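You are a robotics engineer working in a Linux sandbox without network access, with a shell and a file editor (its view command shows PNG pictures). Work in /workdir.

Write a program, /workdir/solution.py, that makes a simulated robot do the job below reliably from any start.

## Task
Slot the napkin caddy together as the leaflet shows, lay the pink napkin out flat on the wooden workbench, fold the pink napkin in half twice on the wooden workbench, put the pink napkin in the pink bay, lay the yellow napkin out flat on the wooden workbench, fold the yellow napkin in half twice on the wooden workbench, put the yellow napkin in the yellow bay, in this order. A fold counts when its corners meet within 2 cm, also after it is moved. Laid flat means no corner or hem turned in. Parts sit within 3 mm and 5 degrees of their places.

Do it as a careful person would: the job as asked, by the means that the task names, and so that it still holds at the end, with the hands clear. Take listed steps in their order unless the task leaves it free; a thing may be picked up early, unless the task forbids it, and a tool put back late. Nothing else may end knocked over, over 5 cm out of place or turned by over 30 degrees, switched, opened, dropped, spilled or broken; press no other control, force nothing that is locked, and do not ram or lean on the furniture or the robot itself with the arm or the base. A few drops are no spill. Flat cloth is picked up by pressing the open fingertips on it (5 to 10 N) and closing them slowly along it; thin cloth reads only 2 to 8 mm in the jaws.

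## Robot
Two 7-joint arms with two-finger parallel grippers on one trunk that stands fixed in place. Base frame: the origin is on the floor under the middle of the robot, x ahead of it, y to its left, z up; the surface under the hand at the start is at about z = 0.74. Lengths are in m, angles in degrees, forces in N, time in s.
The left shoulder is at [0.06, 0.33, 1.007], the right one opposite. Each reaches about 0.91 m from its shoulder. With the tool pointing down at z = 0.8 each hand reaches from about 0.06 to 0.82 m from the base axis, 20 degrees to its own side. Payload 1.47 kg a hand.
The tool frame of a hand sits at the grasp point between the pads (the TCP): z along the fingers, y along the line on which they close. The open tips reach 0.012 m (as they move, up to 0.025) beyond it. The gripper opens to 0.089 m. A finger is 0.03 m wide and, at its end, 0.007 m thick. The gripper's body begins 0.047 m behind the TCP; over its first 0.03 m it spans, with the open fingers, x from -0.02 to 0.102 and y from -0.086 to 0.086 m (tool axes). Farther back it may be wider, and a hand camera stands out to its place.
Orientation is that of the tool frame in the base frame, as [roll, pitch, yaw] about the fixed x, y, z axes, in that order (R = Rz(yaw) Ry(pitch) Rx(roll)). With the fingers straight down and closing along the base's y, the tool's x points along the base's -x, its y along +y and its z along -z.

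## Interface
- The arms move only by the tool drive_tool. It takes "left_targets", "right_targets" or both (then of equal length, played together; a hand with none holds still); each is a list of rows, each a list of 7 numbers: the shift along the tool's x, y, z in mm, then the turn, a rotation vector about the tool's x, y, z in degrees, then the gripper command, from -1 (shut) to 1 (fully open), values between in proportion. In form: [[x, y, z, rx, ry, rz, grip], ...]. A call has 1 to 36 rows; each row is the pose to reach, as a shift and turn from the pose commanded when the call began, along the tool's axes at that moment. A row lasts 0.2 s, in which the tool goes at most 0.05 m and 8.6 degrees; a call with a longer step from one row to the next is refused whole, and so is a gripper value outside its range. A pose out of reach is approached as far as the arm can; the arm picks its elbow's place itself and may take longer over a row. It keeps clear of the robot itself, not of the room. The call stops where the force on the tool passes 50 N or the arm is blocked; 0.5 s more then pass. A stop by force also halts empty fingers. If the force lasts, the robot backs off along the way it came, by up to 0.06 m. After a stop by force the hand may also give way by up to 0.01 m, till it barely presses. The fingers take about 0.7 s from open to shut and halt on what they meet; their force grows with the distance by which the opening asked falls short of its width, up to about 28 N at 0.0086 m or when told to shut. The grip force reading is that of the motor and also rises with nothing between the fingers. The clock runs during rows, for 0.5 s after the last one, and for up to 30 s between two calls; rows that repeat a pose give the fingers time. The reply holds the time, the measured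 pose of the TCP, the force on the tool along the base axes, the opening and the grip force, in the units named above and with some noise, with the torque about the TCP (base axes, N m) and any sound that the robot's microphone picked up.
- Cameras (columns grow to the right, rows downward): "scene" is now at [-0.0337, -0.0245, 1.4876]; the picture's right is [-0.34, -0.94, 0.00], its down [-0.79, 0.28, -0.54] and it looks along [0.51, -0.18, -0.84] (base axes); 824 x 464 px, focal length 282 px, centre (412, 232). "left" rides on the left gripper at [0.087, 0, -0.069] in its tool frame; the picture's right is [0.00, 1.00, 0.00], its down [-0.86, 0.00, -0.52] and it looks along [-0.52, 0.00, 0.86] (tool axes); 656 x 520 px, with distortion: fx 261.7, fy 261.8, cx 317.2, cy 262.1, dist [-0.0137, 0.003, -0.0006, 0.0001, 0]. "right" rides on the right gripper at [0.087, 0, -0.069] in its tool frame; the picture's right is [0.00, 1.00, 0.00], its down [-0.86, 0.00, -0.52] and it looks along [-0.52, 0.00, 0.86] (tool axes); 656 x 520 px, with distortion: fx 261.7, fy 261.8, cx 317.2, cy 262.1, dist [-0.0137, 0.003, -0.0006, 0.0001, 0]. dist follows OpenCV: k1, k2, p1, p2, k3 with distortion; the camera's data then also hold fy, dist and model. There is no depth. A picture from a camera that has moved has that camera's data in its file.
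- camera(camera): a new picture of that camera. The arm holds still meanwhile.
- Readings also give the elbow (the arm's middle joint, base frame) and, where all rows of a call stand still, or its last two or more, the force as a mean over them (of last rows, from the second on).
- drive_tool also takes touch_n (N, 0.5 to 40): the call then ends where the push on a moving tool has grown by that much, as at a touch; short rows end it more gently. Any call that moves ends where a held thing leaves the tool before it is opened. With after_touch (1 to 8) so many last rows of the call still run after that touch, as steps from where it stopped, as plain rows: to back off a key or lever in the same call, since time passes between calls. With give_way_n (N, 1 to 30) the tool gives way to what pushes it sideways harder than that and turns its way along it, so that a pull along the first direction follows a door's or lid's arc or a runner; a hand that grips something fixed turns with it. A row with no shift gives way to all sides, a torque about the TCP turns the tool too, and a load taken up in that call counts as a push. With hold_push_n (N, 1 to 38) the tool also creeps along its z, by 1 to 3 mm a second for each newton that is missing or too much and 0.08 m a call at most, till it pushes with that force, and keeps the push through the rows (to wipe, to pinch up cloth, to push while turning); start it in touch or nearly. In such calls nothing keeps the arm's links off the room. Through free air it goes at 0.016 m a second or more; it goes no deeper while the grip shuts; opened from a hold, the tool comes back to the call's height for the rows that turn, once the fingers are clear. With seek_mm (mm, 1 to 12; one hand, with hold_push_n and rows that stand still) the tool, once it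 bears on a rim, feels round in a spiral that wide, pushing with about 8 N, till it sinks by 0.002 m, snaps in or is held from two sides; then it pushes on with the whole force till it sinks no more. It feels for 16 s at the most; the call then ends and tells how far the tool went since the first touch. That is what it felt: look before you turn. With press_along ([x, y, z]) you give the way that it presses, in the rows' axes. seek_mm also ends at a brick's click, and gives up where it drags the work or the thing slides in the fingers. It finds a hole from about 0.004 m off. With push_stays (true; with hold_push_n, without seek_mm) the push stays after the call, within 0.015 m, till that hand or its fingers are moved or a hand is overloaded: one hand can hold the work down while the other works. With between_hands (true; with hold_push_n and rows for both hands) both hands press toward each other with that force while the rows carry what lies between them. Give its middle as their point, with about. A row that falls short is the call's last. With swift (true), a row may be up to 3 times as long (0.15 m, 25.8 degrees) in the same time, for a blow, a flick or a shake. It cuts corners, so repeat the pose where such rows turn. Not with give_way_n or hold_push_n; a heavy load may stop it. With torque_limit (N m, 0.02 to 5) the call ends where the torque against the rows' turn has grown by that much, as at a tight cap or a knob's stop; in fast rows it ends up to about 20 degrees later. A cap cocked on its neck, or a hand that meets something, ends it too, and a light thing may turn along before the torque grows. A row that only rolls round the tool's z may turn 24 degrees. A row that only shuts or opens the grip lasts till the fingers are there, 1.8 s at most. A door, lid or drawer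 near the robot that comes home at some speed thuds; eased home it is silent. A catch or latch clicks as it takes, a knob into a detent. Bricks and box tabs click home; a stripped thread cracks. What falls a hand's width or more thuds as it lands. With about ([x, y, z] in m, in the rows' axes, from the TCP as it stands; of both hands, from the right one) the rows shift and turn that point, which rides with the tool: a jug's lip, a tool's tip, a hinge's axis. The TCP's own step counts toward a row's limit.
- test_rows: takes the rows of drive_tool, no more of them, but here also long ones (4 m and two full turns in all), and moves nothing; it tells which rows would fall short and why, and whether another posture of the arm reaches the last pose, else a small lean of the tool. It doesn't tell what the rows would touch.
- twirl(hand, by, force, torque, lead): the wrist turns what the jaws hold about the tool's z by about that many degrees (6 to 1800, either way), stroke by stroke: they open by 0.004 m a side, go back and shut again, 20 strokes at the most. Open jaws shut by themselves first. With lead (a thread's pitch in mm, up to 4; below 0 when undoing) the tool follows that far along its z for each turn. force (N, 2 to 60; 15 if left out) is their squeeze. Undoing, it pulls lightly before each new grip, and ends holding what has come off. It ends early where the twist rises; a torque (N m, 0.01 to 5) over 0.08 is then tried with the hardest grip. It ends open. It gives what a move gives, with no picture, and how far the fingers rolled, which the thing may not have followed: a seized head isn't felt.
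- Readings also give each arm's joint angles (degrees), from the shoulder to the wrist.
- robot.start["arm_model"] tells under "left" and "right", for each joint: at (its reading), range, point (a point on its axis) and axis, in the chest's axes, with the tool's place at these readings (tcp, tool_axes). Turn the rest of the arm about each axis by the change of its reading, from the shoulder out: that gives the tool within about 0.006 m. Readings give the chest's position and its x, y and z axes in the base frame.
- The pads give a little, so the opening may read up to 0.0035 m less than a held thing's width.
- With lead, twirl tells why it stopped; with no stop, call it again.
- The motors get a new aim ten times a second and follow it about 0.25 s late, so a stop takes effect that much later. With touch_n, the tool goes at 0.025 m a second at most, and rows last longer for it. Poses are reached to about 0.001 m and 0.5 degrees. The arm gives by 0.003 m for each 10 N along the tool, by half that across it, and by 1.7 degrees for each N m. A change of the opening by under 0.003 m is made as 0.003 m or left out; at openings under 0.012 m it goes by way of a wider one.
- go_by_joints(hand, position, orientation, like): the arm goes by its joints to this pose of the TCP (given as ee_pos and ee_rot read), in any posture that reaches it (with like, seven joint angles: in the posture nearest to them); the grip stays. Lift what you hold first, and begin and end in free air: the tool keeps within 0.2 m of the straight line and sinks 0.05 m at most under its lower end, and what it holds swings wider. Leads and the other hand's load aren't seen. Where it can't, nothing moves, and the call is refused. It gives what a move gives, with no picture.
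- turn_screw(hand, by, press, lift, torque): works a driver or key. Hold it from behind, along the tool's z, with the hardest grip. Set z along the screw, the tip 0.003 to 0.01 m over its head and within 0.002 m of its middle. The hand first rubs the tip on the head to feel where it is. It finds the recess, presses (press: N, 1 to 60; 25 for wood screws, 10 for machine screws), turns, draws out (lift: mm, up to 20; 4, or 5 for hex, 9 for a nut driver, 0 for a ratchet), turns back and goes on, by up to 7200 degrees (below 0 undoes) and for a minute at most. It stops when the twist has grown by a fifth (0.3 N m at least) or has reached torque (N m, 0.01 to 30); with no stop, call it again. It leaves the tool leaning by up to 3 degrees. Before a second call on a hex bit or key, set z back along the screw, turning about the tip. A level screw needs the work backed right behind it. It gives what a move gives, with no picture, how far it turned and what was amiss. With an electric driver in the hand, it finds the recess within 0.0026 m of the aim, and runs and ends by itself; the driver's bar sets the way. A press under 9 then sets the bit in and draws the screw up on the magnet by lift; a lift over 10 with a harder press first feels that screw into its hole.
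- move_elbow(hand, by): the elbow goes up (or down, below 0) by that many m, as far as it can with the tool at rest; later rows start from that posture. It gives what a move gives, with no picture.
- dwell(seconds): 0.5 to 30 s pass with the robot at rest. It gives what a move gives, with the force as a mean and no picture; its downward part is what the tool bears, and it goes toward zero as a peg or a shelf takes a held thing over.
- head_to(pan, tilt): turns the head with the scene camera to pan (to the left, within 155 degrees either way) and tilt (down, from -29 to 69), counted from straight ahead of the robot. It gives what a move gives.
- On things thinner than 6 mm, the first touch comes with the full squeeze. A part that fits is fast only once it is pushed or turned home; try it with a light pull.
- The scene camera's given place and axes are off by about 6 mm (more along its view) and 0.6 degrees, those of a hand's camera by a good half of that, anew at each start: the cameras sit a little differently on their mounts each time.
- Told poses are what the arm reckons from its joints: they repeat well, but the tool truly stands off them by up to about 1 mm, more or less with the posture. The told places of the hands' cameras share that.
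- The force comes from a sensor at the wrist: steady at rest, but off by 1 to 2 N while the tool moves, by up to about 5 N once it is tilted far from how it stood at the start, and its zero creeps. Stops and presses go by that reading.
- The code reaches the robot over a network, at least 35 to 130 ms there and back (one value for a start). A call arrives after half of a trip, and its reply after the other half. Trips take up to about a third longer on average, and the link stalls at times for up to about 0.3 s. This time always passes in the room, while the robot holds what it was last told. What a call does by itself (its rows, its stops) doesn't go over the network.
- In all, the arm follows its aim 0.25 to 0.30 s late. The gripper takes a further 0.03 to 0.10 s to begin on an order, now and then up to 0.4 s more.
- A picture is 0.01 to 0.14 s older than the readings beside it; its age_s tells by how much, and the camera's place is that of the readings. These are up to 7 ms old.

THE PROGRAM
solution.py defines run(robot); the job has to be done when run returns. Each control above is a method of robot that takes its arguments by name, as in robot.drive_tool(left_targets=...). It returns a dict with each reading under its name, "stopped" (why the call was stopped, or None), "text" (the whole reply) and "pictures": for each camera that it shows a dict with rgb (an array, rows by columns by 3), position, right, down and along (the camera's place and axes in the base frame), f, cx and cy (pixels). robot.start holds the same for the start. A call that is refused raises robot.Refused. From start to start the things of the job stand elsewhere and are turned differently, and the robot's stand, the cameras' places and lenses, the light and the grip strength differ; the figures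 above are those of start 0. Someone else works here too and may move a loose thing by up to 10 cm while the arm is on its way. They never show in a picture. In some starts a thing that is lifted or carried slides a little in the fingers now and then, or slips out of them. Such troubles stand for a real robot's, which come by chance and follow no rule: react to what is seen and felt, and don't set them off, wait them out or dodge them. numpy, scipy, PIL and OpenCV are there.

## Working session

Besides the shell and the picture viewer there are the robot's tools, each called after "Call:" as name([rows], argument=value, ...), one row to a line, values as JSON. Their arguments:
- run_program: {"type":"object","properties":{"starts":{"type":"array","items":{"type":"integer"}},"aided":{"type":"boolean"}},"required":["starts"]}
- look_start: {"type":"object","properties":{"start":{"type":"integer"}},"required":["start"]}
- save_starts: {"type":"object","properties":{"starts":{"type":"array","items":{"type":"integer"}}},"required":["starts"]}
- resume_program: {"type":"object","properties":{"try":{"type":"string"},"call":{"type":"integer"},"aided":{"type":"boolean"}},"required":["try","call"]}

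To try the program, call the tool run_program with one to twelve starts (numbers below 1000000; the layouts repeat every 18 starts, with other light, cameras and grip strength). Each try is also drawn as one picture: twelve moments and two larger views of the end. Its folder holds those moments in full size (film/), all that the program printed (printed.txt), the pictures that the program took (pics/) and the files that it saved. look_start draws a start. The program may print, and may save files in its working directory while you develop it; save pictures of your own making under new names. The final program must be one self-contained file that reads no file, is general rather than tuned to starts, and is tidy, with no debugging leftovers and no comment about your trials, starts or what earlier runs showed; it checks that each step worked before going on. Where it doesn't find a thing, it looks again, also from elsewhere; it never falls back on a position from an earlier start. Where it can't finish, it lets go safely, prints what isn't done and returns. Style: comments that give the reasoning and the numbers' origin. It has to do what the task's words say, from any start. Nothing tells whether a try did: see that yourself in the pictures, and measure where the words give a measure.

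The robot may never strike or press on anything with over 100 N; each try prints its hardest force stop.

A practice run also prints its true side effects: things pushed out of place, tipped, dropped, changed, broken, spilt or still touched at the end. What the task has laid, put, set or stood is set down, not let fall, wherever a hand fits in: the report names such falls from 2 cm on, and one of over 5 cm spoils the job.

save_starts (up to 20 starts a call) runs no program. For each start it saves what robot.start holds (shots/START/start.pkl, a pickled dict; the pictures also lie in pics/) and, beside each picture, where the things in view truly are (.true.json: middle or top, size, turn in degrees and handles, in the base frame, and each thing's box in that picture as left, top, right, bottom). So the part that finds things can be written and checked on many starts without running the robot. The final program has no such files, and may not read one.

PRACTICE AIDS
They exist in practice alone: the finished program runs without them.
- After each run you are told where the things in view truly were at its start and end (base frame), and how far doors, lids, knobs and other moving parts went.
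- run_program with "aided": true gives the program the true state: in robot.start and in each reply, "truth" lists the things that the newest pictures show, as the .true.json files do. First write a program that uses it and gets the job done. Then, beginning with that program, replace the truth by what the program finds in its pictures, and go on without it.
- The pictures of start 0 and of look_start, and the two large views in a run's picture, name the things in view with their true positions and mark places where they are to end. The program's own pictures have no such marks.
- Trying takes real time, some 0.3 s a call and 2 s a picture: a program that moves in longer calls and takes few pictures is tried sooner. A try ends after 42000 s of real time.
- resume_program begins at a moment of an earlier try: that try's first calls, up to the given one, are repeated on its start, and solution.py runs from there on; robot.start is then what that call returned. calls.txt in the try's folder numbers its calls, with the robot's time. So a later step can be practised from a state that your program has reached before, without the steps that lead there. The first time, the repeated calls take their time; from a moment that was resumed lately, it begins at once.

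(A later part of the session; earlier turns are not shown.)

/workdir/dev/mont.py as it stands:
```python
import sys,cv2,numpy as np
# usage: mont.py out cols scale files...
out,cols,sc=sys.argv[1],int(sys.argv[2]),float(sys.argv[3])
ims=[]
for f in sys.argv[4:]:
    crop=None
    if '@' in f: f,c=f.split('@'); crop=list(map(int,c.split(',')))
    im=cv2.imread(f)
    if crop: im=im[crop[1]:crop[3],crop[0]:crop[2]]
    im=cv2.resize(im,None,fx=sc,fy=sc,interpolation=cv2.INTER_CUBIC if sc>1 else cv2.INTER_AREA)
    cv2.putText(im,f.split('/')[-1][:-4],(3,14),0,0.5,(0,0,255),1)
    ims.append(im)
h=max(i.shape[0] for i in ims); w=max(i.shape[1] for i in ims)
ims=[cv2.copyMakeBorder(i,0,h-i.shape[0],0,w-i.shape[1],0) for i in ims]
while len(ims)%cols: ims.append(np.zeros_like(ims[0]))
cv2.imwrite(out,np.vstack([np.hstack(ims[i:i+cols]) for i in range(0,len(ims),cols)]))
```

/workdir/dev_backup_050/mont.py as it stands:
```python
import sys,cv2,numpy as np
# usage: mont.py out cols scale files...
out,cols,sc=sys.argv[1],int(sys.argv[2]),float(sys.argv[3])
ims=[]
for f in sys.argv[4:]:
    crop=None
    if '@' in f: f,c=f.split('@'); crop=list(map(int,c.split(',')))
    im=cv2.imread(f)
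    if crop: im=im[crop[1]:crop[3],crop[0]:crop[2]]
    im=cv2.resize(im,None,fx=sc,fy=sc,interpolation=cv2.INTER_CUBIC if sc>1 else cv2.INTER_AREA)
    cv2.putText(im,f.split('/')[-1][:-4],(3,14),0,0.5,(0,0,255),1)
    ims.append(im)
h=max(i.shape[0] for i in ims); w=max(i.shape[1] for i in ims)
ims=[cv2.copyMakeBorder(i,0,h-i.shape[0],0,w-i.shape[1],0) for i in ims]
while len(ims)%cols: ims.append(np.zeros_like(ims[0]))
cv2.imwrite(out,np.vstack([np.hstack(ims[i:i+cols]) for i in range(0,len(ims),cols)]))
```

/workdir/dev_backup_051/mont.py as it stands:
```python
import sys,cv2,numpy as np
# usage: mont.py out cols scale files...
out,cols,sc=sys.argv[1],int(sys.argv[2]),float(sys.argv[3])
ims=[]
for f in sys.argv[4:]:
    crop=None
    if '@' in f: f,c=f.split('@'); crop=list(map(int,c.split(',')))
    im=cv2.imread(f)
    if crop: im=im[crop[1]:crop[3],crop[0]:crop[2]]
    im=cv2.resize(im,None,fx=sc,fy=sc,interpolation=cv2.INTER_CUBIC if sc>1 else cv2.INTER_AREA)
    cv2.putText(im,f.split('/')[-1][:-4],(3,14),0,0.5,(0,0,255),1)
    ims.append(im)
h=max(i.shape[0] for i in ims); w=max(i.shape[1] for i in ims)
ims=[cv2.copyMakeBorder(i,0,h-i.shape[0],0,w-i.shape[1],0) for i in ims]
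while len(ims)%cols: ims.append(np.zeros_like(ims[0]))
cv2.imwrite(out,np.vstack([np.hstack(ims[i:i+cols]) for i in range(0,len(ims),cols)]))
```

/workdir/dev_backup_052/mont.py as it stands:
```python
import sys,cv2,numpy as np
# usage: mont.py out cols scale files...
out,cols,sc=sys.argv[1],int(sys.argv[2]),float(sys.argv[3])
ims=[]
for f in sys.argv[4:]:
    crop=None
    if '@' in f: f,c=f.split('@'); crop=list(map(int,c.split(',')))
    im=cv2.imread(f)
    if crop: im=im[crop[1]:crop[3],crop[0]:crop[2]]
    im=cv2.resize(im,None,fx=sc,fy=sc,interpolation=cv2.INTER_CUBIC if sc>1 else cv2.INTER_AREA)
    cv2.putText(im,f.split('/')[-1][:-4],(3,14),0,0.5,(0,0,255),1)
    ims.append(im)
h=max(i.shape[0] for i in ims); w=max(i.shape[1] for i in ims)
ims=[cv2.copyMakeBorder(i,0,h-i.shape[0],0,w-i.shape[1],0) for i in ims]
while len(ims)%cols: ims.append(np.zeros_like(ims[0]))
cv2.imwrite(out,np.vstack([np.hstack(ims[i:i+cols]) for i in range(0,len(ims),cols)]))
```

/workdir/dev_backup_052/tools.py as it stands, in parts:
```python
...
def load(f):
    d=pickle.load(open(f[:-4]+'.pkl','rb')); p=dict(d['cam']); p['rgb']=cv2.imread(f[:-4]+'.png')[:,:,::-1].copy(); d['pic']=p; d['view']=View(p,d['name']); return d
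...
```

```bash
cd /workdir; cat dev/dbg.py dev/p9_run.py dev/exp58.py dev/exp12.py dev/bf.sh
```

```text
# ---- development only ----
import pickle, time, json
np.set_printoptions(precision=4, suppress=True, linewidth=200)
_LOG = open('log.txt', 'a')
_T0 = time.time()
DBG = {'n': 0, 'truth': None, 'sim': 0, 'calls': 0, 'all': {}}
def log(*a):
    print('[%5.0f %6.1f c%d]' % (time.time() - _T0, DBG['sim'], DBG['calls']), *a, file=_LOG); _LOG.flush()
def TR(name):
    return (TRS(name) or [None])[0]
def TRS(name):
    return DBG['all'].get(name, [])
def _note(tr):
    DBG['truth'] = tr
    for n in {t['name'] for t in tr or []}: DBG['all'][n] = [t for t in tr if t['name'] == n]
class Spy:
    def __init__(s, r):
        s._r = r; s.start = r.start; s.Refused = r.Refused; _note(r.start.get('truth')); s.last = r.start
    def __getattr__(s, name):
        f = getattr(s._r, name)
        def g(**kw):
            if name == 'camera' and DBG['sim'] > DBG.get('limit', 1e9): raise Failed('dev time limit')
            out = f(**kw); DBG['calls'] += 1
            if 'truth' in out: _note(out['truth'])
            if 'time_s' in out: DBG['sim'] = out['time_s']; s.last = out
            if name == 'camera':
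                DBG['n'] += 1
                p = dict(out['pictures'][kw['camera']]); rgb = p.pop('rgb')
                nm = 'v%03d' % DBG['n']
                cv2.imwrite(nm + '.png', rgb[:, :, ::-1])
                pickle.dump({'cam': p, 'name': kw['camera'], 'truth': out.get('truth'), 'state': {k: v for k, v in s.last.items() if k not in ('pictures', 'truth', 'text')}}, open(nm + '.pkl', 'wb'))
                log('   pic', nm, kw['camera'])
            elif name in ('drive_tool', 'go_by_joints'):
                hs = [h for h in HANDS if h + '_targets' in kw or kw.get('hand') == h]
                log('  ', {k: v for k, v in kw.items() if 'targets' not in k} or '', *['%s%s%s F%s o%.4f j7=%.0f' % (h[0], out[h + '_ee_pos'], out[h + '_ee_rot'], out.get(h + '_mean force', out[h + '_contact_force']), out[h + '_opening'], out[h + '_joint angles'][6]) for h in hs], out['stopped'] or '', *[l for l in out['text'].split('\n') if ':' not in l or 'sound' in l or 'short' in l])
            return out
        return g
def state(colour, tag=''):
    T = TR(colour + ' napkin'); fresh = any(t['name'] == colour + ' napkin' for t in DBG['truth'] or [])
    if T:
        c = np.array(T['own_corners']); d = [int(1000 * np.linalg.norm(c[i] - c[j])) for i, j in ((0, 1), (1, 2), (2, 3), (3, 0), (0, 2), (1, 3))]
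        if tag == 'FLAT':
            far = np.argsort(-c[:, 0]); o = sorted(far[:2], key=lambda i: -c[i, 1]) + sorted(far[2:], key=lambda i: -c[i, 1])
            DBG['order'] = [o[3], o[1], o[0], o[2]]; DBG['colour'] = colour
        log('STATE', tag, 'open', T['lies_open'], 'top', T['top_z'], 'd', d, c.tolist(), '' if fresh else 'STALE')
def peek(worker, tag, hand):
    if DBG['truth'] is None: return
    for cam in (hand, 'scene', other(hand)):
        worker.picture(cam)
        T = [t for t in DBG['truth'] or [] if t['name'] == DBG['colour'] + ' napkin']
        if T: break
    else: return log('TP', tag, 'unseen')
    c = np.array(T[0]['own_corners'])[DBG['order']]; f = lambda v: ','.join('%d' % round(x * 1000) for x in v)
    d = worker.tool(hand).into(c); sp = max(np.linalg.norm(a - b) for a in c for b in c)
    log('TP', tag, 'v%d' % DBG['n'], hand, 'D', f(d[0]), 'BAC', *[f(x - d[0]) for x in d[1:]], 'sp %.0f' % (sp * 1000))
_run = run
def run(robot):
    DBG['salt'] = int(abs(robot.start['left_ee_pos'][0]) * 1e4 + robot.start['pictures']['scene']['rgb'][::7, ::7].sum())
    _run(Spy(robot))


def stow_napkin(worker, colour, later):
    """One napkin's three steps. After a step that went wrong it is laid out anew."""
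    dice = np.random.default_rng(0)
    space = survey(worker)
    if later:
        clear_space(worker, colour, later, space)
    for attempt in range(15):
        try:
            square = lay_flat(worker, colour, later, space, attempt > 0, dice)
            state(colour, 'FLAT')
            # The test by shade is dropped in the end, in case it is a shadow that keeps failing it.
            strip = first_fold(worker, colour, space, square, fussy=attempt < 6)
            state(colour, 'FOLD1')
            square = second_fold(worker, colour, space, strip, fussy=attempt < 6)
            state(colour, 'FOLD2')
            put_in_bay(worker, colour, space, square)
            return
        except Spoilt as trouble:
            log('SPOILT', trouble)
            reason = str(trouble)
    raise Failed(reason)


def run(robot):
    worker = Worker(robot)
    jobs = [("slot the caddy together", assemble, ()),
            ("lay out, fold and put away the pink napkin", stow_napkin, ("pink", "yellow")),
            ("lay out, fold and put away the yellow napkin", stow_napkin, ("yellow", None))]
    for done, (_, job, arguments) in enumerate(jobs):
        try:
            job(worker, *arguments)
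        except (Failed, robot.Refused) as trouble:      # each step puts down what it holds before it gives up
            log('FAILED', trouble)
            print("Not done: %s (%s)." % ("; ".join(name for name, _, _ in jobs[done:]), trouble))
            break
    worker.park(*HANDS)
DBG['limit']=3000
_lip=lip_heights
def lip_heights(worker,colour,space,outline):
    c=np.array(TR(colour+' napkin')['own_corners']); n=DBG['n']
    far=np.argsort(-c[:,0]); o=sorted(far[:2],key=lambda i:-c[i,1])+sorted(far[2:],key=lambda i:-c[i,1])
    true=c[o,2].reshape(2,2)-0.741
    try: m=_lip(worker,colour,space,outline)
    except (Failed, worker.robot.Refused): raise
    except Exception as e: m=np.zeros((2,2)); log('NOTE lipcrash',repr(e))
    log('LIPS',colour,n,(1000*true).round().astype(int).ravel().tolist(),(1000*m).round().astype(int).ravel().tolist())
    return true
_put=put_in_bay
def put_in_bay(worker,colour,space,square):
    worker.look('left',square.middle+0.022*(square.ahead+square.left),0.13,square.yaw+135); state(colour,'LOW2')
    return _put(worker,colour,space,square)
DBG['limit']=2300
def crimp(colour):
    r=(5,30)[(DBG['salt']+(colour=='pink'))%2]; log('NOTE crimp',r); return r
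#!/bin/sh
# bf.sh exp.py : dev build of everything
cd /workdir; dev/build.sh p1_core.py p2_camera.py p3_hands.py p4_shapes.py p5_assembly.py p6_outline.py p7_flatten.py p8_fold.py p9_run.py dbg.py "$@"
```

```bash
cd /workdir; for s in 161 163 166 164; do echo "=== $s"; grep -n -v "pic v" runs/058_start$s/log.txt | grep -n -i -B6 -A10 "left the tool\|thud\|sound" | cut -c1-260 | sed -E "s/\{'hand'[^}]*\}/J/" | head -60; done
```

```text
=== 161
39-53:[  150   78.4 c50]    J r[0.4145,
40-54:[  152   79.5 c51]     r[0.4134, -0.4056, 0.8902][179.8, 0.1, 4.6] F[0.1, 0.0, 0.5] o0.0300 j7=-16 
41-56:[  155   80.4 c53]     r[0.4134, -0.4056, 0.8903][179.8, 0.0, 4.6] F[0.1, -0.3, 0.1] o0.0300 j7=-16 
42-57:[  163   85.3 c54]    {'touch_n': 8} r[0.4139, -0.4051, 0.7831][-179.8, 0.1, 4.3] F[0.1, -0.2, 0.2] o0.0300 j7=-17 
43-58:[  167   86.4 c55]     r[0.4138, -0.4051, 0.7831][-179.9, 0.1, 4.3] F[0.02, -0.08, 0.41] o0.0120 j7=-17 
44-59:[  170   87.4 c56]     r[0.4144, -0.4051, 0.8032][-179.8, 0.1, 4.3] F[0.2, 0.0, -0.7] o0.0120 j7=-16 
45:60:[  179   90.1 c57]     r[0.4203, -0.2213, 0.9296][179.9, 0.0, 0.7] F[0.1, 0.2, 0.3] o0.0000 j7=12 stopped in row 12 (right hand): the held thing left the tool; the commanded pose is now the measured one
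46-61:[  181   91.1 c58]     r[0.4203, -0.2215, 0.9297][179.9, 0.0, 0.7] F[0.14, -0.08, 0.01] o0.0300 j7=12 
47-62:[  183   91.8 c59]     r[0.4204, -0.2215, 0.9297][179.9, 0.0, 0.7] F[0.2, -0.1, -0.2] o0.0300 j7=12 
48-63:[  188   94.8 c60]    {'hand': 'right', 'position': [0.42208402736031225, -0.3105686045363243, 0.9531977238019026], 'orientation': [180.0, -13.000000000000005, 90.00622324457402], 'like': [np.float64(3.07185601586791), 20, 0, 100, 0, 70, np.float64(-86.9
49-64:[  190   95.9 c61]     r[0.4221, -0.3106, 0.9528][179.8, -13.1, 90.1] F[-0.1, -0.1, -0.1] o0.0884 j7=-101 
50-66:[  199  100.8 c63]    {'hand': 'right', 'position': [0.4085877814243546, -0.3363530001691389, 0.9331977238019026], 'orientation': [180.0, -12.999999999999993, -85.51711002312399], 'like': [np.float64(-1.0440979964383656), 20, 0, 100, 0, 70, np.float64(84
51-67:[  201  102.0 c64]     r[0.4087, -0.3363, 0.9332][-179.8, -13.2, -85.4] F[0.17, -0.21, -0.03] o0.0884 j7=106 
52-69:[  203  102.0 c65] side [ 0.4179 -0.4554  0.746 ] 4.4854686227622595 263
53-70:[  203  102.0 c65] GRIP side right 180 0
54-71:[  210  106.7 c66]    J r[0.4178, -
55-72:[  212  107.9 c67]     r[0.4178, -0.4554, 0.8897][-179.9, -0.1, 4.5] F[0.2, -0.1, 0.1] o0.0304 j7=-24 
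=== 163
77-94:[  296  137.1 c84]    J r[0.4877,
78-95:[  299  138.7 c85]     r[0.4874, -0.4912, 0.8899][179.9, 0.0, -4.0] F[0.2, -0.2, -0.5] o0.0300 j7=-17 
79-97:[  302  139.7 c87]     r[0.4874, -0.4913, 0.89][179.9, 0.0, -4.0] F[0.1, -0.1, -0.6] o0.0300 j7=-17 
80-98:[  308  144.6 c88]    {'touch_n': 8} r[0.4872, -0.4913, 0.7832][179.9, 0.0, -4.0] F[0.1, -0.4, -0.3] o0.0300 j7=-17 
81-99:[  312  145.8 c89]     r[0.4873, -0.4913, 0.7832][179.9, 0.0, -4.0] F[0.05, -0.44, -0.21] o0.0120 j7=-17 
82-100:[  315  146.8 c90]     r[0.487, -0.4913, 0.8032][179.9, 0.0, -4.0] F[0.0, -0.5, -1.5] o0.0120 j7=-17 
83:101:[  325  150.6 c91]     r[0.4734, -0.3419, 0.8304][-179.9, -0.1, 0.0] F[0.27, -0.28, -0.6] o0.0000 j7=-1 stopped in row 17 (right hand): the held thing left the tool; the commanded pose is now the measured one
84-102:[  327  151.8 c92]     r[0.4734, -0.3419, 0.8305][-179.9, -0.1, 0.0] F[0.13, -0.28, -0.2] o0.0300 j7=-2 
85-103:[  329  153.2 c93]     r[0.4734, -0.3421, 0.9299][-179.9, -0.1, 0.0] F[0.4, -0.3, -0.1] o0.0300 j7=-3 
86-104:[  333  156.1 c94]    {'hand': 'right', 'position': [0.47363321939456693, -0.3590310435461872, 0.9531977238019026], 'orientation': [180.0, -12.999999999999993, 89.95285394739804], 'like': [np.float64(-4.01474786093804), 20, 0, 100, 0, 70, np.float64(-93
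87-105:[  335  157.9 c95]     r[0.4737, -0.3594, 0.9534][179.9, -12.9, 90.1] F[0.19, -0.19, -0.41] o0.0888 j7=-108 
88-107:[  343  162.8 c97]    {'hand': 'right', 'position': [0.49240842432249965, -0.4223561557501679, 0.9331977238019026], 'orientation': [-180.0, -12.999999999999993, -93.87572222509334], 'like': [np.float64(-12.056391847911815), 20, 0, 100, 0, 70, np.float64
89-108:[  345  164.0 c98]     r[0.4924, -0.4221, 0.9331][-180.0, -12.9, -94.0] F[-0.2, -0.08, -0.52] o0.0888 j7=96 
90-110:[  348  164.0 c99] side [ 0.4186 -0.2008  0.746 ] 0.5336756042521167 122
91-111:[  357  170.9 c100]    J r[0.2699, -0.5502, 1.0001][179.9, 0.0
92-112:[  359  172.1 c101]     r[0.2701, -0.5502, 1.0][180.0, 0.1, 70.2] F[0.26, -0.18, -0.35] o0.0888 j7=-115 
93-114:[  369  177.6 c103]    {'hand': 'right', 'position': [0.6999276270585174, -0.12631559317623092, 0.9331977238019026], 'orientation': [180.0, -12.999999999999993, -19.99999999999999], 'like': [np.float64(17.655902359880674), 20, 0, 100, 0, 70, np.float64(
=== 166
70-87:[  274  131.8 c78]    J r[0.5004, 
71-88:[  276  133.4 c79]     r[0.5, -0.4397, 0.8898][-180.0, 0.2, -7.7] F[0.4, 0.4, -0.2] o0.0295 j7=-6 
72-90:[  279  134.4 c81]     r[0.5012, -0.4389, 0.8901][-180.0, 0.1, -7.6] F[0.2, 0.4, -0.3] o0.0295 j7=-6 
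73-91:[  287  139.3 c82]    {'touch_n': 8} r[0.5012, -0.4391, 0.7831][-179.9, -0.2, -7.1] F[0.3, 0.3, -0.2] o0.0295 j7=-8 
74-92:[  291  140.8 c83]     r[0.5012, -0.4391, 0.7833][-179.9, -0.3, -7.2] F[0.33, 0.34, 0.0] o0.0121 j7=-8 
75-93:[  295  142.0 c84]     r[0.5006, -0.4394, 0.8031][-179.9, -0.3, -7.2] F[0.3, 0.5, -1.1] o0.0121 j7=-8 
76:94:[  305  145.9 c85]     r[0.5399, -0.2029, 0.8479][-179.9, -0.1, -1.9] F[0.5, 0.4, -0.1] o0.0000 j7=19 stopped in row 17 (right hand): the held thing left the tool; the commanded pose is now the measured one
77-95:[  308  147.4 c86]     r[0.5397, -0.203, 0.8474][-179.9, -0.1, -1.9] F[0.24, 0.32, -0.31] o0.0301 j7=19 
78-96:[  310  148.6 c87]     r[0.5395, -0.203, 0.9299][-179.9, -0.1, -1.9] F[0.4, 0.3, -0.5] o0.0301 j7=18 
79-97:[  315  151.8 c88]    {'hand': 'right', 'position': [0.5343798161340841, -0.32422068710227514, 0.9531977238019026], 'orientation': [180.0, -13.000000000000005, 87.9161061511705], 'like': [np.float64(0.6979931382401239), 20, 0, 100, 0, 70, np.float64(-87.
80-98:[  317  153.6 c89]     r[0.5343, -0.3242, 0.9525][179.9, -13.0, 87.9] F[0.5, 0.4, -0.5] o0.0887 j7=-100 
81-100:[  325  158.6 c91]    {'hand': 'right', 'position': [0.5092786454384766, -0.3711486222161672, 0.9331977238019025], 'orientation': [-180.0, -12.999999999999993, -97.48965116951172], 'like': [np.float64(-5.233017661114155), 20, 0, 100, 0, 70, np.float64(9
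82-101:[  327  159.9 c92]     r[0.5094, -0.3709, 0.9329][-179.9, -12.9, -97.7] F[0.03, 0.1, 0.05] o0.0887 j7=106 
83-103:[  330  159.9 c93] side [ 0.4585 -0.1934  0.746 ] -3.1941230039186803 127
84-104:[  339  167.5 c94]    J r[0.2703, -0.5502, 1.0002][-179.8, -0.
85-105:[  342  168.8 c95]     r[0.2703, -0.5502, 1.0001][-179.8, -0.2, 69.8] F[0.4, 0.1, -0.3] o0.0887 j7=-115 
86-107:[  353  175.7 c97]    {'hand': 'right', 'position': [0.5474167403411084, -0.28579361147297994, 0.9331977238019026], 'orientation': [-180.0, -12.999999999999993, -92.00000000000003], 'like': [np.float64(5.182277550233877), 20, 0, 100, 0, 70, np.float64(9
=== 164
```

```bash
cd /workdir; tail -75 runs/058_start164/log.txt | cut -c1-240 | sed -E "s/\{'hand'.*/J/" ; echo; grep -c "left the tool" runs/0[3-5]*/log.txt | grep -v ":0"
```

```text
[  928  386.9 c247]     r[0.6419, -0.1414, 0.8531][179.6, -20.2, 90.0] F[-0.28, 0.25, -1.18] o0.0079 j7=-89 
[  931  388.3 c248]     r[0.6421, -0.1414, 0.85][179.6, -20.2, 90.0] F[-0.3, 0.37, -1.08] o0.0079 j7=-89 
[  935  389.7 c249]     r[0.6423, -0.141, 0.8489][179.5, -20.1, 90.1] F[-0.08, 1.07, 0.84] o0.0079 j7=-89 
[  935  389.7 c249] caught [0.81 0.67 0.31] [-0.03  1.06  0.46] 0 1.98 0.0201443112757746
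[  940  391.6 c250]     r[0.6411, -0.1423, 0.8587][179.6, -20.2, 90.0] F[-0.09, 0.16, -0.93] o0.0079 j7=-89 
[  943  393.0 c251]     r[0.6414, -0.1424, 0.8563][179.6, -20.2, 90.0] F[-0.16, 0.27, -1.04] o0.0079 j7=-89 
[  946  394.4 c252]     r[0.6413, -0.1424, 0.8526][179.6, -20.2, 90.0] F[-0.16, 0.34, -1.02] o0.0079 j7=-89 
[  949  395.8 c253]     r[0.6416, -0.1423, 0.8495][179.6, -20.2, 90.0] F[-0.31, 0.26, -0.92] o0.0079 j7=-89 
[  953  397.2 c254]     r[0.6418, -0.1426, 0.8489][179.5, -20.2, 90.0] F[-0.22, 0.4, -0.07] o0.0079 j7=-89 
[  957  398.6 c255]     r[0.6422, -0.1425, 0.8481][179.5, -20.2, 90.0] F[-1.18, -0.31, 3.37] o0.0079 j7=-89 
[  957  398.6 c255] caught [0.88 0.41 0.3 ] [1.47 0.97 0.32] -0.0022 4.3 0.011671999416197476
[  968  402.7 c256]     r[0.654, 0.0851, 0.85][179.3, -19.8, 84.1] F[-0.1, 0.19, -1.19] o0.0079 j7=-59 
[  970  403.5 c257]     r[0.6551, 0.0854, 0.8549][179.4, -20.3, 83.6] F[-0.3, 0.1, -1.1] o0.0079 j7=-58 
[  977  405.9 c258]    {'touch_n': 5} r[0.6558, 0.0852, 0.8298][179.4, -20.3, 83.6] F[0.1, 0.0, 0.2] o0.0079 j7=-59 stopped in row 9 (right hand): the force on the tool changed by as much as was asked; the commanded pose now lies on the row
[  977  405.9 c258] back 15.800000000000036
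[  981  407.5 c259]     r[0.6564, 0.0848, 0.8538][179.6, -20.2, 84.0] F[-0.14, 0.29, -1.03] o0.0079 j7=-59 
[  987  409.8 c260]    {'touch_n': 5} r[0.6563, 0.0853, 0.8296][179.5, -20.2, 84.0] F[-0.2, -0.2, 0.1] o0.0079 j7=-59 stopped in row 9 (right hand): the force on the tool changed by as much as was asked; the commanded pose now lies on the r
[  987  409.8 c260] back 15.600000000000058
[  992  411.4 c261]     r[0.6544, 0.0855, 0.8539][179.8, -19.9, 83.7] F[-0.16, 0.09, -1.04] o0.0079 j7=-58 
[  999  413.7 c262]    {'touch_n': 5} r[0.6548, 0.0852, 0.8294][179.6, -19.9, 83.8] F[0.2, 0.0, -0.4] o0.0079 j7=-59 stopped in row 9 (right hand): the force on the tool changed by as much as was asked; the commanded pose now lies on the ro
[  999  413.7 c262] back 15.40000000000008
[ 1004  415.3 c263]     r[0.6582, 0.0843, 0.8539][179.8, -19.9, 83.7] F[-0.3, 0.21, -1.05] o0.0079 j7=-58 
[ 1008  416.8 c264]    {'touch_n': 5} r[0.6584, 0.0848, 0.8454][179.6, -20.0, 83.7] F[-0.2, 0.1, -0.5] o0.0079 j7=-58 stopped in row 5 (right hand): the force on the tool changed by as much as was asked; the commanded pose now lies on the r
[ 1008  416.8 c264] back 31.400000000000095
[ 1012  418.4 c265]     r[0.6522, 0.0844, 0.8539][179.6, -20.0, 83.7] F[-0.24, 0.07, -1.1] o0.0079 j7=-58 
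[ 1016  419.9 c266]    {'touch_n': 5} r[0.6527, 0.0853, 0.8451][179.6, -20.0, 83.7] F[-0.2, -0.1, 0.0] o0.0079 j7=-58 stopped in row 5 (right hand): the force on the tool changed by as much as was asked; the commanded pose now lies on the r
[ 1016  419.9 c266] back 31.100000000000016
[ 1019  420.9 c267]     r[0.6526, 0.0854, 0.845][179.6, -20.0, 83.7] F[-0.22, 0.19, -0.3] o0.0299 j7=-58 
[ 1023  422.3 c268]     r[0.6525, 0.0845, 0.9311][179.5, -20.0, 83.8] F[-0.2, 0.4, -0.3] o0.0299 j7=-56 
[ 1028  425.1 c269]    J
[ 1030  426.3 c270]     r[0.4742, -0.2093, 0.9536][179.8, -13.1, 90.3] F[-0.15, 0.19, -0.35] o0.0889 j7=-89 
[ 1031  426.3 c271]    pic v031 right
[ 1034  428.3 c272]    J
[ 1036  429.5 c273]     r[0.2699, -0.5494, 0.9998][-180.0, -0.1, 70.0] F[-0.24, 0.27, -0.19] o0.0889 j7=-115 
[ 1040  432.5 c274]    J
[ 1042  434.6 c275]     l[0.6567, 0.1438, 0.9932][179.7, -13.0, -90.0] F[-0.1, -0.1, 1.0] o0.0889 j7=-75 
[ 1044  434.6 c276]    pic v032 left
[ 1044  434.6 c276] tray [0.6588 0.0823 0.746 ] -9.0 0.7386294
[ 1048  437.1 c277]     l[0.6105, 0.1599, 0.9234][-179.9, -12.9, -98.9] F[-0.2, 0.3, 0.8] o0.0889 j7=-88 
[ 1048  437.1 c278]    pic v033 left
[ 1048  437.1 c278] end board [0.6003 0.0902 0.746 ] 83.2781003192441 0 0
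[ 1050  438.6 c279]     l[0.6699, 0.1499, 0.9231][180.0, -13.0, -98.9] F[-0.6, -0.3, 0.1] o0.0889 j7=-85 
[ 1051  438.6 c280]    pic v034 left
[ 1052  438.6 c280] end board [0.6547 0.0828 0.746 ] 83.86737579727465 26 0
[ 1055  441.2 c281]    J
[ 1057  442.4 c282]     l[0.2702, 0.4701, 1.0][179.9, 0.0, -70.2] F[0.18, -0.43, 0.68] o0.0889 j7=-103 
[ 1058  442.4 c283]    pic v035 scene
[ 1064  445.8 c284]    J
[ 1067  447.8 c285]     l[0.6552, 0.1488, 0.9935][179.9, -13.1, -90.0] F[0.0, -0.2, 0.9] o0.0889 j7=-76 
[ 1068  447.8 c286]    pic v036 left
[ 1069  447.8 c286] tray [0.657 0.082 0.746] -9.0 0.74159336
[ 1072  450.1 c287]     l[0.6078, 0.1599, 0.9224][-180.0, -13.1, -99.0] F[-0.2, 0.0, 1.0] o0.0889 j7=-88 
[ 1073  450.1 c288]    pic v037 left
[ 1073  450.1 c288] end board [0.5999 0.0901 0.746 ] 83.70109464907134 0 0
[ 1075  451.6 c289]     l[0.6675, 0.1509, 0.9232][-179.9, -13.1, -99.0] F[0.55, -0.44, 0.78] o0.0889 j7=-85 
[ 1076  451.6 c290]    pic v038 left
[ 1076  451.6 c290] end board [0.6545 0.0842 0.746 ] 83.77849631272943 26 0
[ 1080  454.3 c291]    J
[ 1081  455.5 c292]     l[0.2698, 0.4702, 0.9999][-180.0, -0.1, -70.0] F[-0.09, -0.43, 0.3] o0.0889 j7=-103 
[ 1086  459.4 c293]    J
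[ 1087  460.6 c294]     r[0.4311, -0.3003, 1.0729][-179.9, -12.8, 0.1] F[-0.21, 0.1, -0.24] o0.0889 j7=5 
[ 1088  460.6 c295]    pic v039 right
[ 1093  464.1 c296]    J
[ 1095  465.3 c297]     r[0.2699, -0.5504, 1.0003][179.9, 0.0, 70.2] F[-0.2, 0.4, -0.1] o0.0889 j7=-115 
[ 1100  468.8 c298]    J
[ 1102  470.0 c299]     l[0.4305, 0.1002, 1.073][179.9, -12.9, 0.0] F[0.03, -0.09, 0.46] o0.0889 j7=37 
[ 1103  470.0 c300]    pic v040 left
[ 1109  473.9 c301]    J
[ 1111  475.1 c302]     l[0.2703, 0.4704, 0.9999][180.0, 0.0, -70.3] F[0.22, -0.63, -0.12] o0.0889 j7=-103 
[ 1115  477.1 c303]    J
[ 1116  478.3 c304]     r[0.3805, -0.6502, 1.0736][180.0, -12.9, 0.1] F[-0.2, 0.2, -0.3] o0.0889 j7=-53 
[ 1117  478.3 c305]    pic v041 right
[ 1117  478.3 c305] FAILED the end board was not found
[ 1121  480.7 c306]    J
[ 1123  481.9 c307]     r[0.2702, -0.5499, 0.9999][179.8, 0.0, 70.2] F[-0.17, 0.29, -0.17] o0.0889 j7=-115 

runs/048_start73/log.txt:1
runs/048_start75/log.txt:1
runs/048_start86/log.txt:1
runs/051_start101/log.txt:1
runs/051_start106/log.txt:1
runs/051_start99/log.txt:1
runs/052_start110/log.txt:1
runs/052_start112/log.txt:2
runs/052_start114/log.txt:2
runs/054_start124/log.txt:1
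runs/054_start126/log.txt:1
runs/056_start134/log.txt:2
runs/056_start135/log.txt:1
runs/056_start136/log.txt:1
runs/056_start143/log.txt:1
runs/057_start146/log.txt:1
runs/057_start150/log.txt:1
runs/058_start156/log.txt:1
runs/058_start161/log.txt:1
runs/058_start163/log.txt:1
runs/058_start166/log.txt:1
```

View /workdir/runs/058_start164/film.png

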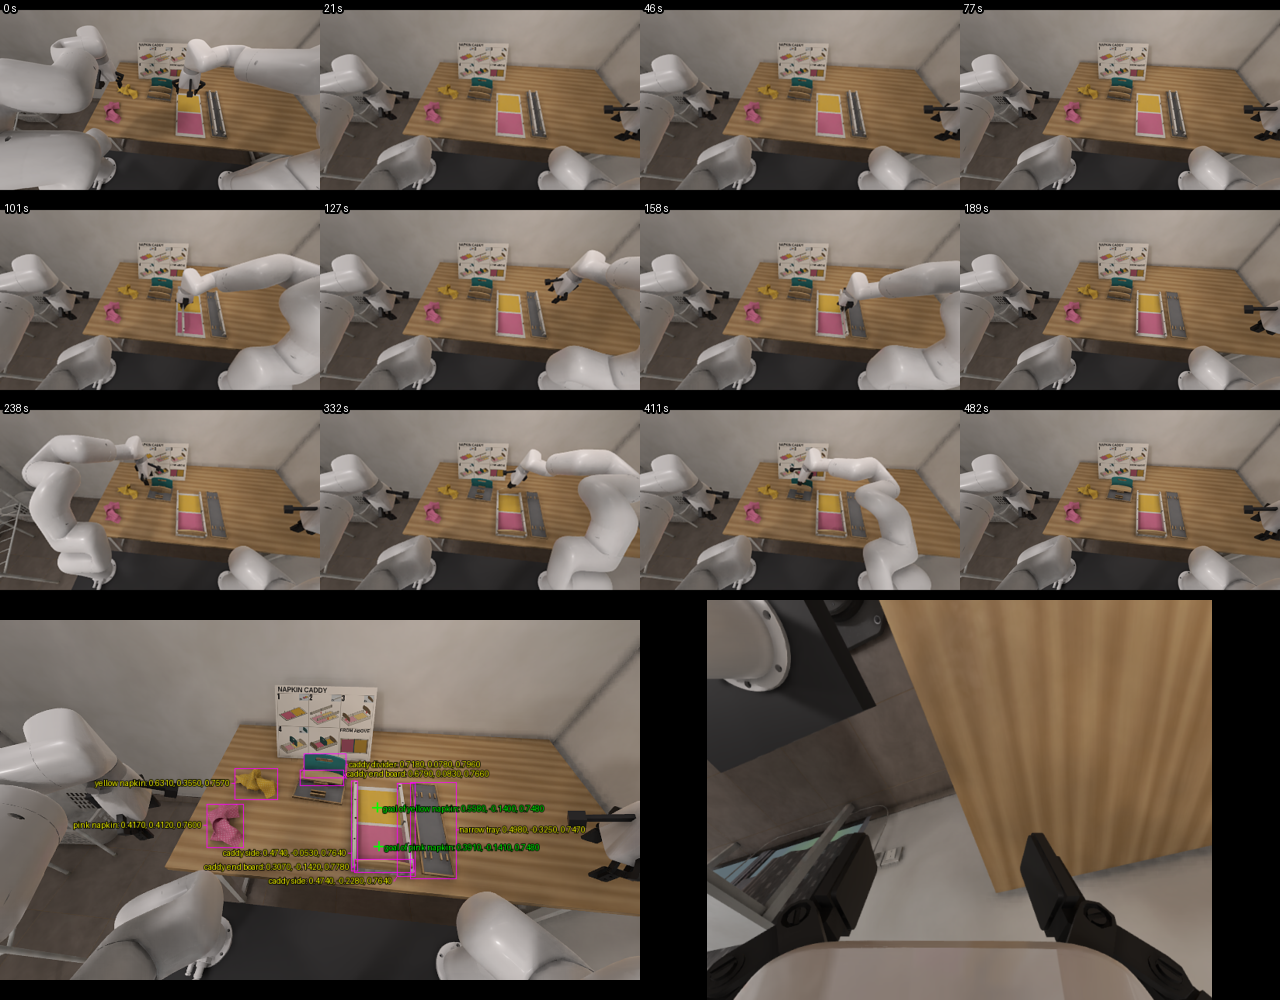

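```bash
cd /workdir; grep -n "GRIP\|caught\|held\|base \[\|down\|top \|back\|pic v" runs/058_start164/log.txt | cut -c1-200 | tail -62 | head -48; awk 'NR>=168 && NR<=200' runs/058_start164/log.txt | cut -c1-170 | sed -E "s/\{'hand'.*/J/"
```

```text
86:[  265  127.1 c77] GRIP side right 180 0
89:[  274  132.9 c80]    pic v018 right
95:[  301  144.9 c86]    pic v019 right
96:[  301  144.9 c86] base [0.55 0.06 0.  ] -0.0516781927146097
97:[  301  144.9 c86] held [-0.27  0.3  -0.11] [-0.    0.05 -0.07] 120 12
104:[  325  153.8 c92] caught [0. 0. 0.] [-0.25 -0.57 -0.07] -0.0022 4.79 0.03549779851636088
111:[  352  162.6 c98] caught [-0.21  0.23  0.51] [-0.55  0.23  0.37] -0.0022 5.39 -0.02783410626943437
119:[  388  173.6 c105] down [-0.3462  0.0676 -0.3083  0.3506  0.2537 -0.2999  0.    ]
127:[  408  182.7 c112] top -0.6000000000000449
132:[  419  189.1 c117]    pic v020 scene
135:[  426  192.9 c120]    pic v021 left
138:[  431  195.4 c122]    pic v022 left
140:[  431  195.4 c122] GRIP end board left 0 0
142:[  435  197.2 c124]    pic v023 left
149:[  458  208.4 c130]    pic v024 left
150:[  458  208.4 c130] base [ 0.56 -0.39  0.  ] 0.08411603199661094
151:[  458  208.4 c130] held [0.11 0.14 0.  ] [-0.    0.   -0.16] 46 10
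159:[  487  220.1 c137] down [ 0.0204  0.2009 -0.2    -0.1865  0.2    -0.1     0.    ]
167:[  514  228.8 c144] top -0.9000000000001229
172:[  527  235.3 c149]    pic v025 left
175:[  534  238.1 c151]    pic v026 left
178:[  538  239.6 c153]    pic v027 left
180:[  538  239.6 c153] GRIP end board right 180 20
185:[  555  248.4 c158]    pic v028 right
194:[  585  262.1 c166]    pic v029 right
195:[  585  262.1 c166] base [-0.49 -0.45  0.  ] 0.009874277397467567
196:[  585  262.1 c166] held [-4.21  0.   -0.  ] [-0.    0.   -1.51] 24 10
203:[  615  272.0 c172] caught [0. 0. 0.] [-0.09  0.13  0.53] 0 2.48 0.01617951251043172
209:[  633  279.5 c177] caught [ 0.9  -0.31 -0.01] [ 1.11  0.64 -0.2 ] 0 2.7600000000000002 0.01446964277736869
215:[  652  287.1 c182] caught [ 0.9  -0.31 -0.01] [ 1.01  0.43 -0.2 ] 0 3.1 0.03876986971525125
221:[  671  294.6 c187] caught [-0.68  0.15 -0.22] [-1.19  0.02 -0.35] 0 1.9900000000000002 0.020100103711381212
227:[  692  302.1 c192] caught [-0.16  0.59  0.56] [-0.49  0.83  0.67] 0 2.52 0.00793635047334298
233:[  712  309.5 c197] caught [ 0.86 -0.29 -0.43] [ 1.11  0.04 -0.2 ] 0 2.93 -0.006825803137482697
239:[  731  317.0 c202] caught [ 0.48 -1.14 -0.24] [ 0.82 -0.77 -0.06] 0 2.6799999999999997 -0.014995590800739438
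245:[  751  324.6 c207] caught [-0.84  0.86 -0.43] [-0.8   1.32 -0.93] 0 2.6399999999999997 0.041761282894309776
247:[  763  328.9 c209]    pic v030 right
248:[  763  328.9 c209] base [1.17 0.25 0.  ] 0.14324505684079994
249:[  763  328.9 c209] held [ 0.2  -1.03  0.  ] [ 0.   -0.    0.35] 18 0
255:[  786  337.8 c214] caught [0. 0. 0.] [-0.12  0.26  0.32] 0 1.49 -0.04031916128957913
262:[  813  346.8 c220] caught [-0.25  0.79 -0.25] [-0.93  1.16 -0.27] -0.0022 3.46 0.02030792962008925
269:[  841  355.6 c226] caught [ 0.43 -0.23  0.16] [ 0.68 -0.24  0.46] -0.0022 3.9400000000000004 -0.012622765860743892
276:[  866  364.5 c232] caught [-0.34  0.32 -0.35] [-0.23  0.86 -0.7 ] -0.0022 3.35 0.026910840939921157
283:[  892  373.4 c238] caught [ 0.06 -0.25 -0.56] [ 0.28 -0.04 -0.7 ] -0.0022 4.84 0.018712649892670984
290:[  916  382.3 c244] caught [-0.67 -0.25 -0.44] [-0.32 -0.74 -0.56] -0.0022 3.49 0.02007893356815937
296:[  935  389.7 c249] caught [0.81 0.67 0.31] [-0.03  1.06  0.46] 0 1.98 0.0201443112757746
303:[  957  398.6 c255] caught [0.88 0.41 0.3 ] [1.47 0.97 0.32] -0.0022 4.3 0.011671999416197476
307:[  977  405.9 c258] back 15.800000000000036
310:[  987  409.8 c260] back 15.600000000000058
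[  516  229.9 c145]     l[0.3064, -0.1409, 0.9006][179.9, 0.1, -90.0] F[-0.3, 0.4, -0.1] o0.0000 j7=-20 
[  518  230.7 c146]     l[0.3064, -0.1404, 0.9298][179.9, 0.1, -89.9] F[-0.7, 0.6, 0.0] o0.0000 j7=-21 
[  524  233.3 c147]    J
[  526  235.3 c148]     l[0.659, 0.1432, 0.9929][180.0, -13.2, -89.9] F[-0.4, 0.3, 0.7] o0.0889 j7=-75 
[  527  235.3 c149]    pic v025 left
[  529  235.3 c149] tray [0.6573 0.0836 0.746 ] -7.0 0.9636767
[  533  238.1 c150]     l[0.606, 0.1603, 0.9231][-179.9, -13.2, -97.0] F[-0.2, 0.5, 0.5] o0.0889 j7=-86 
[  534  238.1 c151]    pic v026 left
[  534  238.1 c151] end board [0.6013 0.0899 0.746 ] 83.7923709618367 0 0
[  537  239.6 c152]     l[0.6659, 0.153, 0.9226][-179.9, -13.1, -97.0] F[0.01, 0.34, 0.46] o0.0889 j7=-84 
[  538  239.6 c153]    pic v027 left
[  538  239.6 c153] end board [0.6552 0.084  0.746 ] 84.10278519463694 27 27
[  538  239.6 c153] GRIP end board right 180 20
[  544  242.0 c154]    J
[  545  243.2 c155]     l[0.2701, 0.4702, 0.9997][180.0, -0.3, -70.0] F[-0.25, -0.19, -0.2] o0.0889 j7=-103 
[  551  246.4 c156]    J
[  554  248.4 c157]     r[0.6551, 0.0839, 0.8898][179.8, -20.1, 84.3] F[-0.2, 0.2, -0.3] o0.0299 j7=-55 
[  555  248.4 c158]    pic v028 right
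[  555  248.4 c158] end board [0.6553 0.0855 0.746 ] 84.1185802953847 25 28
[  556  249.3 c159]     r[0.6548, 0.0863, 0.8894][179.8, -20.1, 84.4] F[-0.4, 0.3, -0.2] o0.0299 j7=-55 
[  562  253.0 c160]    {'touch_n': 8} r[0.6555, 0.0852, 0.8121][-180.0, -20.0, 83.7] F[-0.4, -0.2, 2.4] o0.0299 j7=-56 
[  565  254.4 c161]     r[0.6554, 0.0851, 0.814][179.5, -20.1, 83.8] F[-0.84, -0.61, 3.49] o0.0079 j7=-56 
[  568  255.6 c162]     r[0.6555, 0.0853, 0.8301][-180.0, -20.0, 83.7] F[-0.1, 0.0, -0.7] o0.0079 j7=-56 
[  570  256.4 c163]     r[0.6554, 0.0853, 0.8345][-180.0, -20.0, 83.7] F[-0.2, 0.0, -0.7] o0.0079 j7=-56 
[  581  261.4 c164]     r[0.4043, -0.2022, 0.8636][179.7, -20.1, 89.9] F[-0.54, 0.89, 2.62] o0.0079 j7=-104 
[  583  262.1 c165]     r[0.4045, -0.2006, 0.8628][179.3, -20.0, 89.6] F[-1.1, 1.1, 6.7] o0.0079 j7=-104 
[  585  262.1 c166]    pic v029 right
[  585  262.1 c166] base [-0.49 -0.45  0.  ] 0.009874277397467567
[  585  262.1 c166] held [-4.21  0.   -0.  ] [-0.    0.   -1.51] 24 10
[  595  265.5 c167]     r[0.6385, -0.1418, 0.8553][179.4, -20.0, 89.5] F[-0.13, 0.1, -0.72] o0.0084 j7=-88 
[  598  266.5 c168]     r[0.64, -0.1419, 0.859][179.4, -20.0, 89.5] F[-0.3, 0.2, -0.8] o0.0084 j7=-88 
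[  601  267.8 c169]     r[0.64, -0.1416, 0.8557][179.4, -20.0, 89.5] F[-0.34, 0.08, -0.83] o0.0084 j7=-88 
[  604  269.2 c170]     r[0.64, -0.1417, 0.8534][179.4, -20.0, 89.5] F[-0.26, 0.17, -0.9] o0.0084 j7=-88 
```

```bash
cd /workdir; for f in $(grep -l "left the tool" runs/0[3-5]*/log.txt); do echo $f; grep "left the tool" $f | cut -c1-150; done
```

```text
runs/048_start73/log.txt
[  287  125.2 c76]     l[0.4722, 0.3174, 0.7832][-180.0, -0.1, 36.5] F[-0.3, 0.1, 0.7] o0.0000 j7=39 r[0.3932, 0.1637, 0.7816][179.8, -0.1, 67.7] F[0.
runs/048_start75/log.txt
[ 1097  317.6 c175]     l[0.5691, 0.3294, 0.7691][-179.9, 0.1, 90.4] F[-0.3, 0.4, -0.1] o0.0016 j7=87 r[0.572, 0.1123, 0.7754][-179.0, 0.0, -89.6] F[-
runs/048_start86/log.txt
[  947  304.3 c173]     r[0.3996, 0.0104, 0.9314][179.8, -0.1, -99.4] F[0.8, -0.2, -0.6] o0.0000 j7=145 stopped in row 4 (right hand): the held thing 
runs/051_start101/log.txt
[  278  138.7 c82]     r[0.4671, -0.4899, 0.8027][180.0, 0.0, -0.2] F[0.4, 0.2, -0.1] o0.0000 j7=-24 stopped in row 2 (right hand): the held thing lef
runs/051_start106/log.txt
[  270  135.4 c83]     r[0.4461, -0.3317, 0.9303][179.7, 0.0, 3.2] F[0.5, -0.4, 0.3] o0.0000 j7=-4 stopped in row 9 (right hand): the held thing left 
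runs/051_start99/log.txt
[ 1198  426.9 c261]     l[0.2926, 0.2328, 1.0506][-179.9, 0.0, -84.1] F[0.3, 0.0, 0.2] o0.0020 j7=-32 r[0.3134, 0.0322, 1.0495][-179.8, 0.0, -84.1] F[
runs/052_start110/log.txt
[  522  244.3 c149]     r[0.6204, 0.0466, 0.9296][179.8, -20.1, 84.9] F[-0.4, 0.7, 0.4] o0.0000 j7=-58 stopped in row 6 (right hand): the held thing l
runs/052_start112/log.txt
[  427  209.9 c120]     l[0.5905, -0.0396, 0.8387][-179.8, -0.2, -84.7] F[-0.4, 0.2, -0.3] o0.0000 j7=-49 stopped in row 1 (left hand): the held thing
[ 6045 1522.5 c810]     l[0.5346, 0.3214, 0.8337][-180.0, 0.2, 87.1] F[-0.6, -0.4, 0.2] o0.0000 j7=87 stopped in row 3 (left hand): the held thing lef
runs/052_start114/log.txt
[ 1851  594.5 c349]     l[0.524, 0.2763, 0.9303][180.0, -0.1, 87.2] F[0.3, -0.1, 0.2] o0.0000 j7=94 stopped in row 5 (left hand): the held thing left 
[ 4079 1003.6 c563]     l[0.4172, 0.2715, 1.0507][179.9, -0.2, 73.1] F[0.1, -0.2, 0.2] o0.0000 j7=83 r[0.3615, 0.0959, 1.0497][179.9, -0.1, 72.9] F[-0
runs/054_start124/log.txt
[  417  195.8 c123]     l[0.509, -0.0496, 0.9299][-179.9, 0.1, -81.7] F[0.8, -0.1, -0.1] o0.0000 j7=-38 stopped in row 6 (left hand): the held thing l
runs/054_start126/log.txt
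[  167  104.2 c57]     r[0.4715, -0.5225, 0.9297][179.9, -0.1, 2.0] F[-0.2, -0.1, -0.1] o0.0000 j7=-27 stopped in row 6 (right hand): the held thing l
runs/056_start134/log.txt
[ 3764 1353.9 c748]     l[0.5249, 0.1545, 0.7785][179.8, 0.5, -35.7] F[-0.5, -0.7, 0.2] o0.0000 j7=-13 stopped in row 2 (left hand): the held thing le
[ 3801 1363.3 c754]     l[0.5329, 0.1723, 0.7774][179.8, 0.6, -35.9] F[-0.4, -0.7, 0.5] o0.0004 j7=-15 stopped in row 2 (left hand): the held thing le
runs/056_start135/log.txt
[ 1816  636.3 c357]     l[0.2988, 0.2293, 1.0498][179.9, 0.0, 91.2] F[-0.6, 0.4, 0.0] o0.0000 j7=109 r[0.3027, 0.0271, 1.0497][179.8, -0.1, 91.1] F[-0
runs/056_start136/log.txt
[ 3729 1116.8 c613]     l[0.2956, 0.1835, 0.7808][-179.7, -0.3, 93.3] F[0.1, 0.4, -0.4] o0.0019 j7=124 r[0.3672, -0.0068, 0.7807][179.9, -0.3, -52.8] 
runs/056_start143/log.txt
[ 7023 1939.7 c1018]     l[0.2553, 0.2146, 0.7812][180.0, 0.1, -1.1] F[-0.3, 0.9, -1.4] o0.0020 j7=27 r[0.4526, 0.2114, 0.7768][179.2, 0.2, 8.0] F[0.1
runs/057_start146/log.txt
[ 2989  814.0 c420]    {'touch_n': 2} l[0.344, 0.3401, 1.0501][179.9, 0.2, 90.1] F[0.2, -0.2, -1.5] o0.0025 j7=85 r[0.345, 0.1034, 1.0506][-179.8, 0.0
runs/057_start150/log.txt
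[  220  109.7 c68]     l[0.3525, 0.2919, 0.785][-179.9, -0.3, -31.4] F[0.3, 0.4, -0.2] o0.0000 j7=-23 stopped in row 1 (left hand): the held thing lef
runs/058_start156/log.txt
[ 3050  924.4 c547]     l[0.3723, 0.2057, 1.1198][-179.7, 0.0, -6.5] F[-0.3, -1.1, 0.9] o0.0000 j7=13 stopped in row 21 (left hand): the held thing le
runs/058_start161/log.txt
[  179   90.1 c57]     r[0.4203, -0.2213, 0.9296][179.9, 0.0, 0.7] F[0.1, 0.2, 0.3] o0.0000 j7=12 stopped in row 12 (right hand): the held thing left 
runs/058_start163/log.txt
[  325  150.6 c91]     r[0.4734, -0.3419, 0.8304][-179.9, -0.1, 0.0] F[0.27, -0.28, -0.6] o0.0000 j7=-1 stopped in row 17 (right hand): the held thing
runs/058_start166/log.txt
[  305  145.9 c85]     r[0.5399, -0.2029, 0.8479][-179.9, -0.1, -1.9] F[0.5, 0.4, -0.1] o0.0000 j7=19 stopped in row 17 (right hand): the held thing l
```

```bash
cd /workdir; python3 dev/mont.py dev/v.png 2 1.0 runs/058_start164/v028.png runs/058_start164/v029.png runs/058_start164/v030.png runs/058_start164/v034.png; python3 - <<'E'
import pickle
for n in (27,28,29,30,31,32,34):
    d=pickle.load(open('/workdir/runs/058_start164/v%03d.pkl'%n,'rb'))
    for t in d['truth'] or []:
        if 'board' in t['name'] and 'tray' not in t['name']: print(n,t)
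E
```

```text
27 {'name': 'caddy end board', 'centre': [0.306, -0.142, 0.778], 'size': [0.175, 0.008, 0.06], 'yaw': -90.0, 'tilt': 0, 'foot_top_z': [0.748, 0.808]}
27 {'name': 'caddy end board', 'centre': [0.655, 0.085, 0.776], 'size': [0.175, 0.008, 0.06], 'yaw': -96.0, 'tilt': 0, 'foot_top_z': [0.746, 0.806]}
28 {'name': 'caddy end board', 'centre': [0.306, -0.142, 0.778], 'size': [0.175, 0.008, 0.06], 'yaw': -90.0, 'tilt': 0, 'foot_top_z': [0.748, 0.808]}
28 {'name': 'caddy end board', 'centre': [0.655, 0.085, 0.776], 'size': [0.175, 0.008, 0.06], 'yaw': -96.0, 'tilt': 0, 'foot_top_z': [0.746, 0.806]}
29 {'name': 'caddy end board', 'centre': [0.306, -0.142, 0.778], 'size': [0.175, 0.008, 0.06], 'yaw': -90.0, 'tilt': 0, 'foot_top_z': [0.748, 0.808]}
29 {'name': 'caddy end board', 'centre': [0.405, -0.201, 0.809], 'size': [0.175, 0.008, 0.06], 'yaw': -91.0, 'tilt': 2, 'foot_top_z': [0.776, 0.843]}
30 {'name': 'caddy end board', 'centre': [0.307, -0.142, 0.778], 'size': [0.175, 0.008, 0.06], 'yaw': -90.0, 'tilt': 0, 'foot_top_z': [0.748, 0.808]}
30 {'name': 'caddy end board', 'centre': [0.403, -0.207, 0.807], 'size': [0.175, 0.008, 0.06], 'yaw': -90.0, 'tilt': 12, 'foot_top_z': [0.759, 0.856]}
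31 {'name': 'caddy end board', 'centre': [0.307, -0.142, 0.778], 'size': [0.175, 0.008, 0.06], 'yaw': -90.0, 'tilt': 0, 'foot_top_z': [0.748, 0.808]}
31 {'name': 'caddy end board', 'centre': [0.679, 0.083, 0.766], 'size': [0.175, 0.008, 0.06], 'yaw': -96.0, 'tilt': 90, 'foot_top_z': [0.762, 0.77]}
32 {'name': 'caddy end board', 'centre': [0.307, -0.142, 0.778], 'size': [0.175, 0.008, 0.06], 'yaw': -90.0, 'tilt': 0, 'foot_top_z': [0.748, 0.808]}
32 {'name': 'caddy end board', 'centre': [0.679, 0.083, 0.766], 'size': [0.175, 0.008, 0.06], 'yaw': -96.0, 'tilt': 90, 'foot_top_z': [0.762, 0.77]}
34 {'name': 'caddy end board', 'centre': [0.307, -0.142, 0.778], 'size': [0.175, 0.008, 0.06], 'yaw': -90.0, 'tilt': 0, 'foot_top_z': [0.748, 0.808]}
34 {'name': 'caddy end board', 'centre': [0.679, 0.083, 0.766], 'size': [0.175, 0.008, 0.06], 'yaw': -96.0, 'tilt': 90, 'foot_top_z': [0.762, 0.77]}
```

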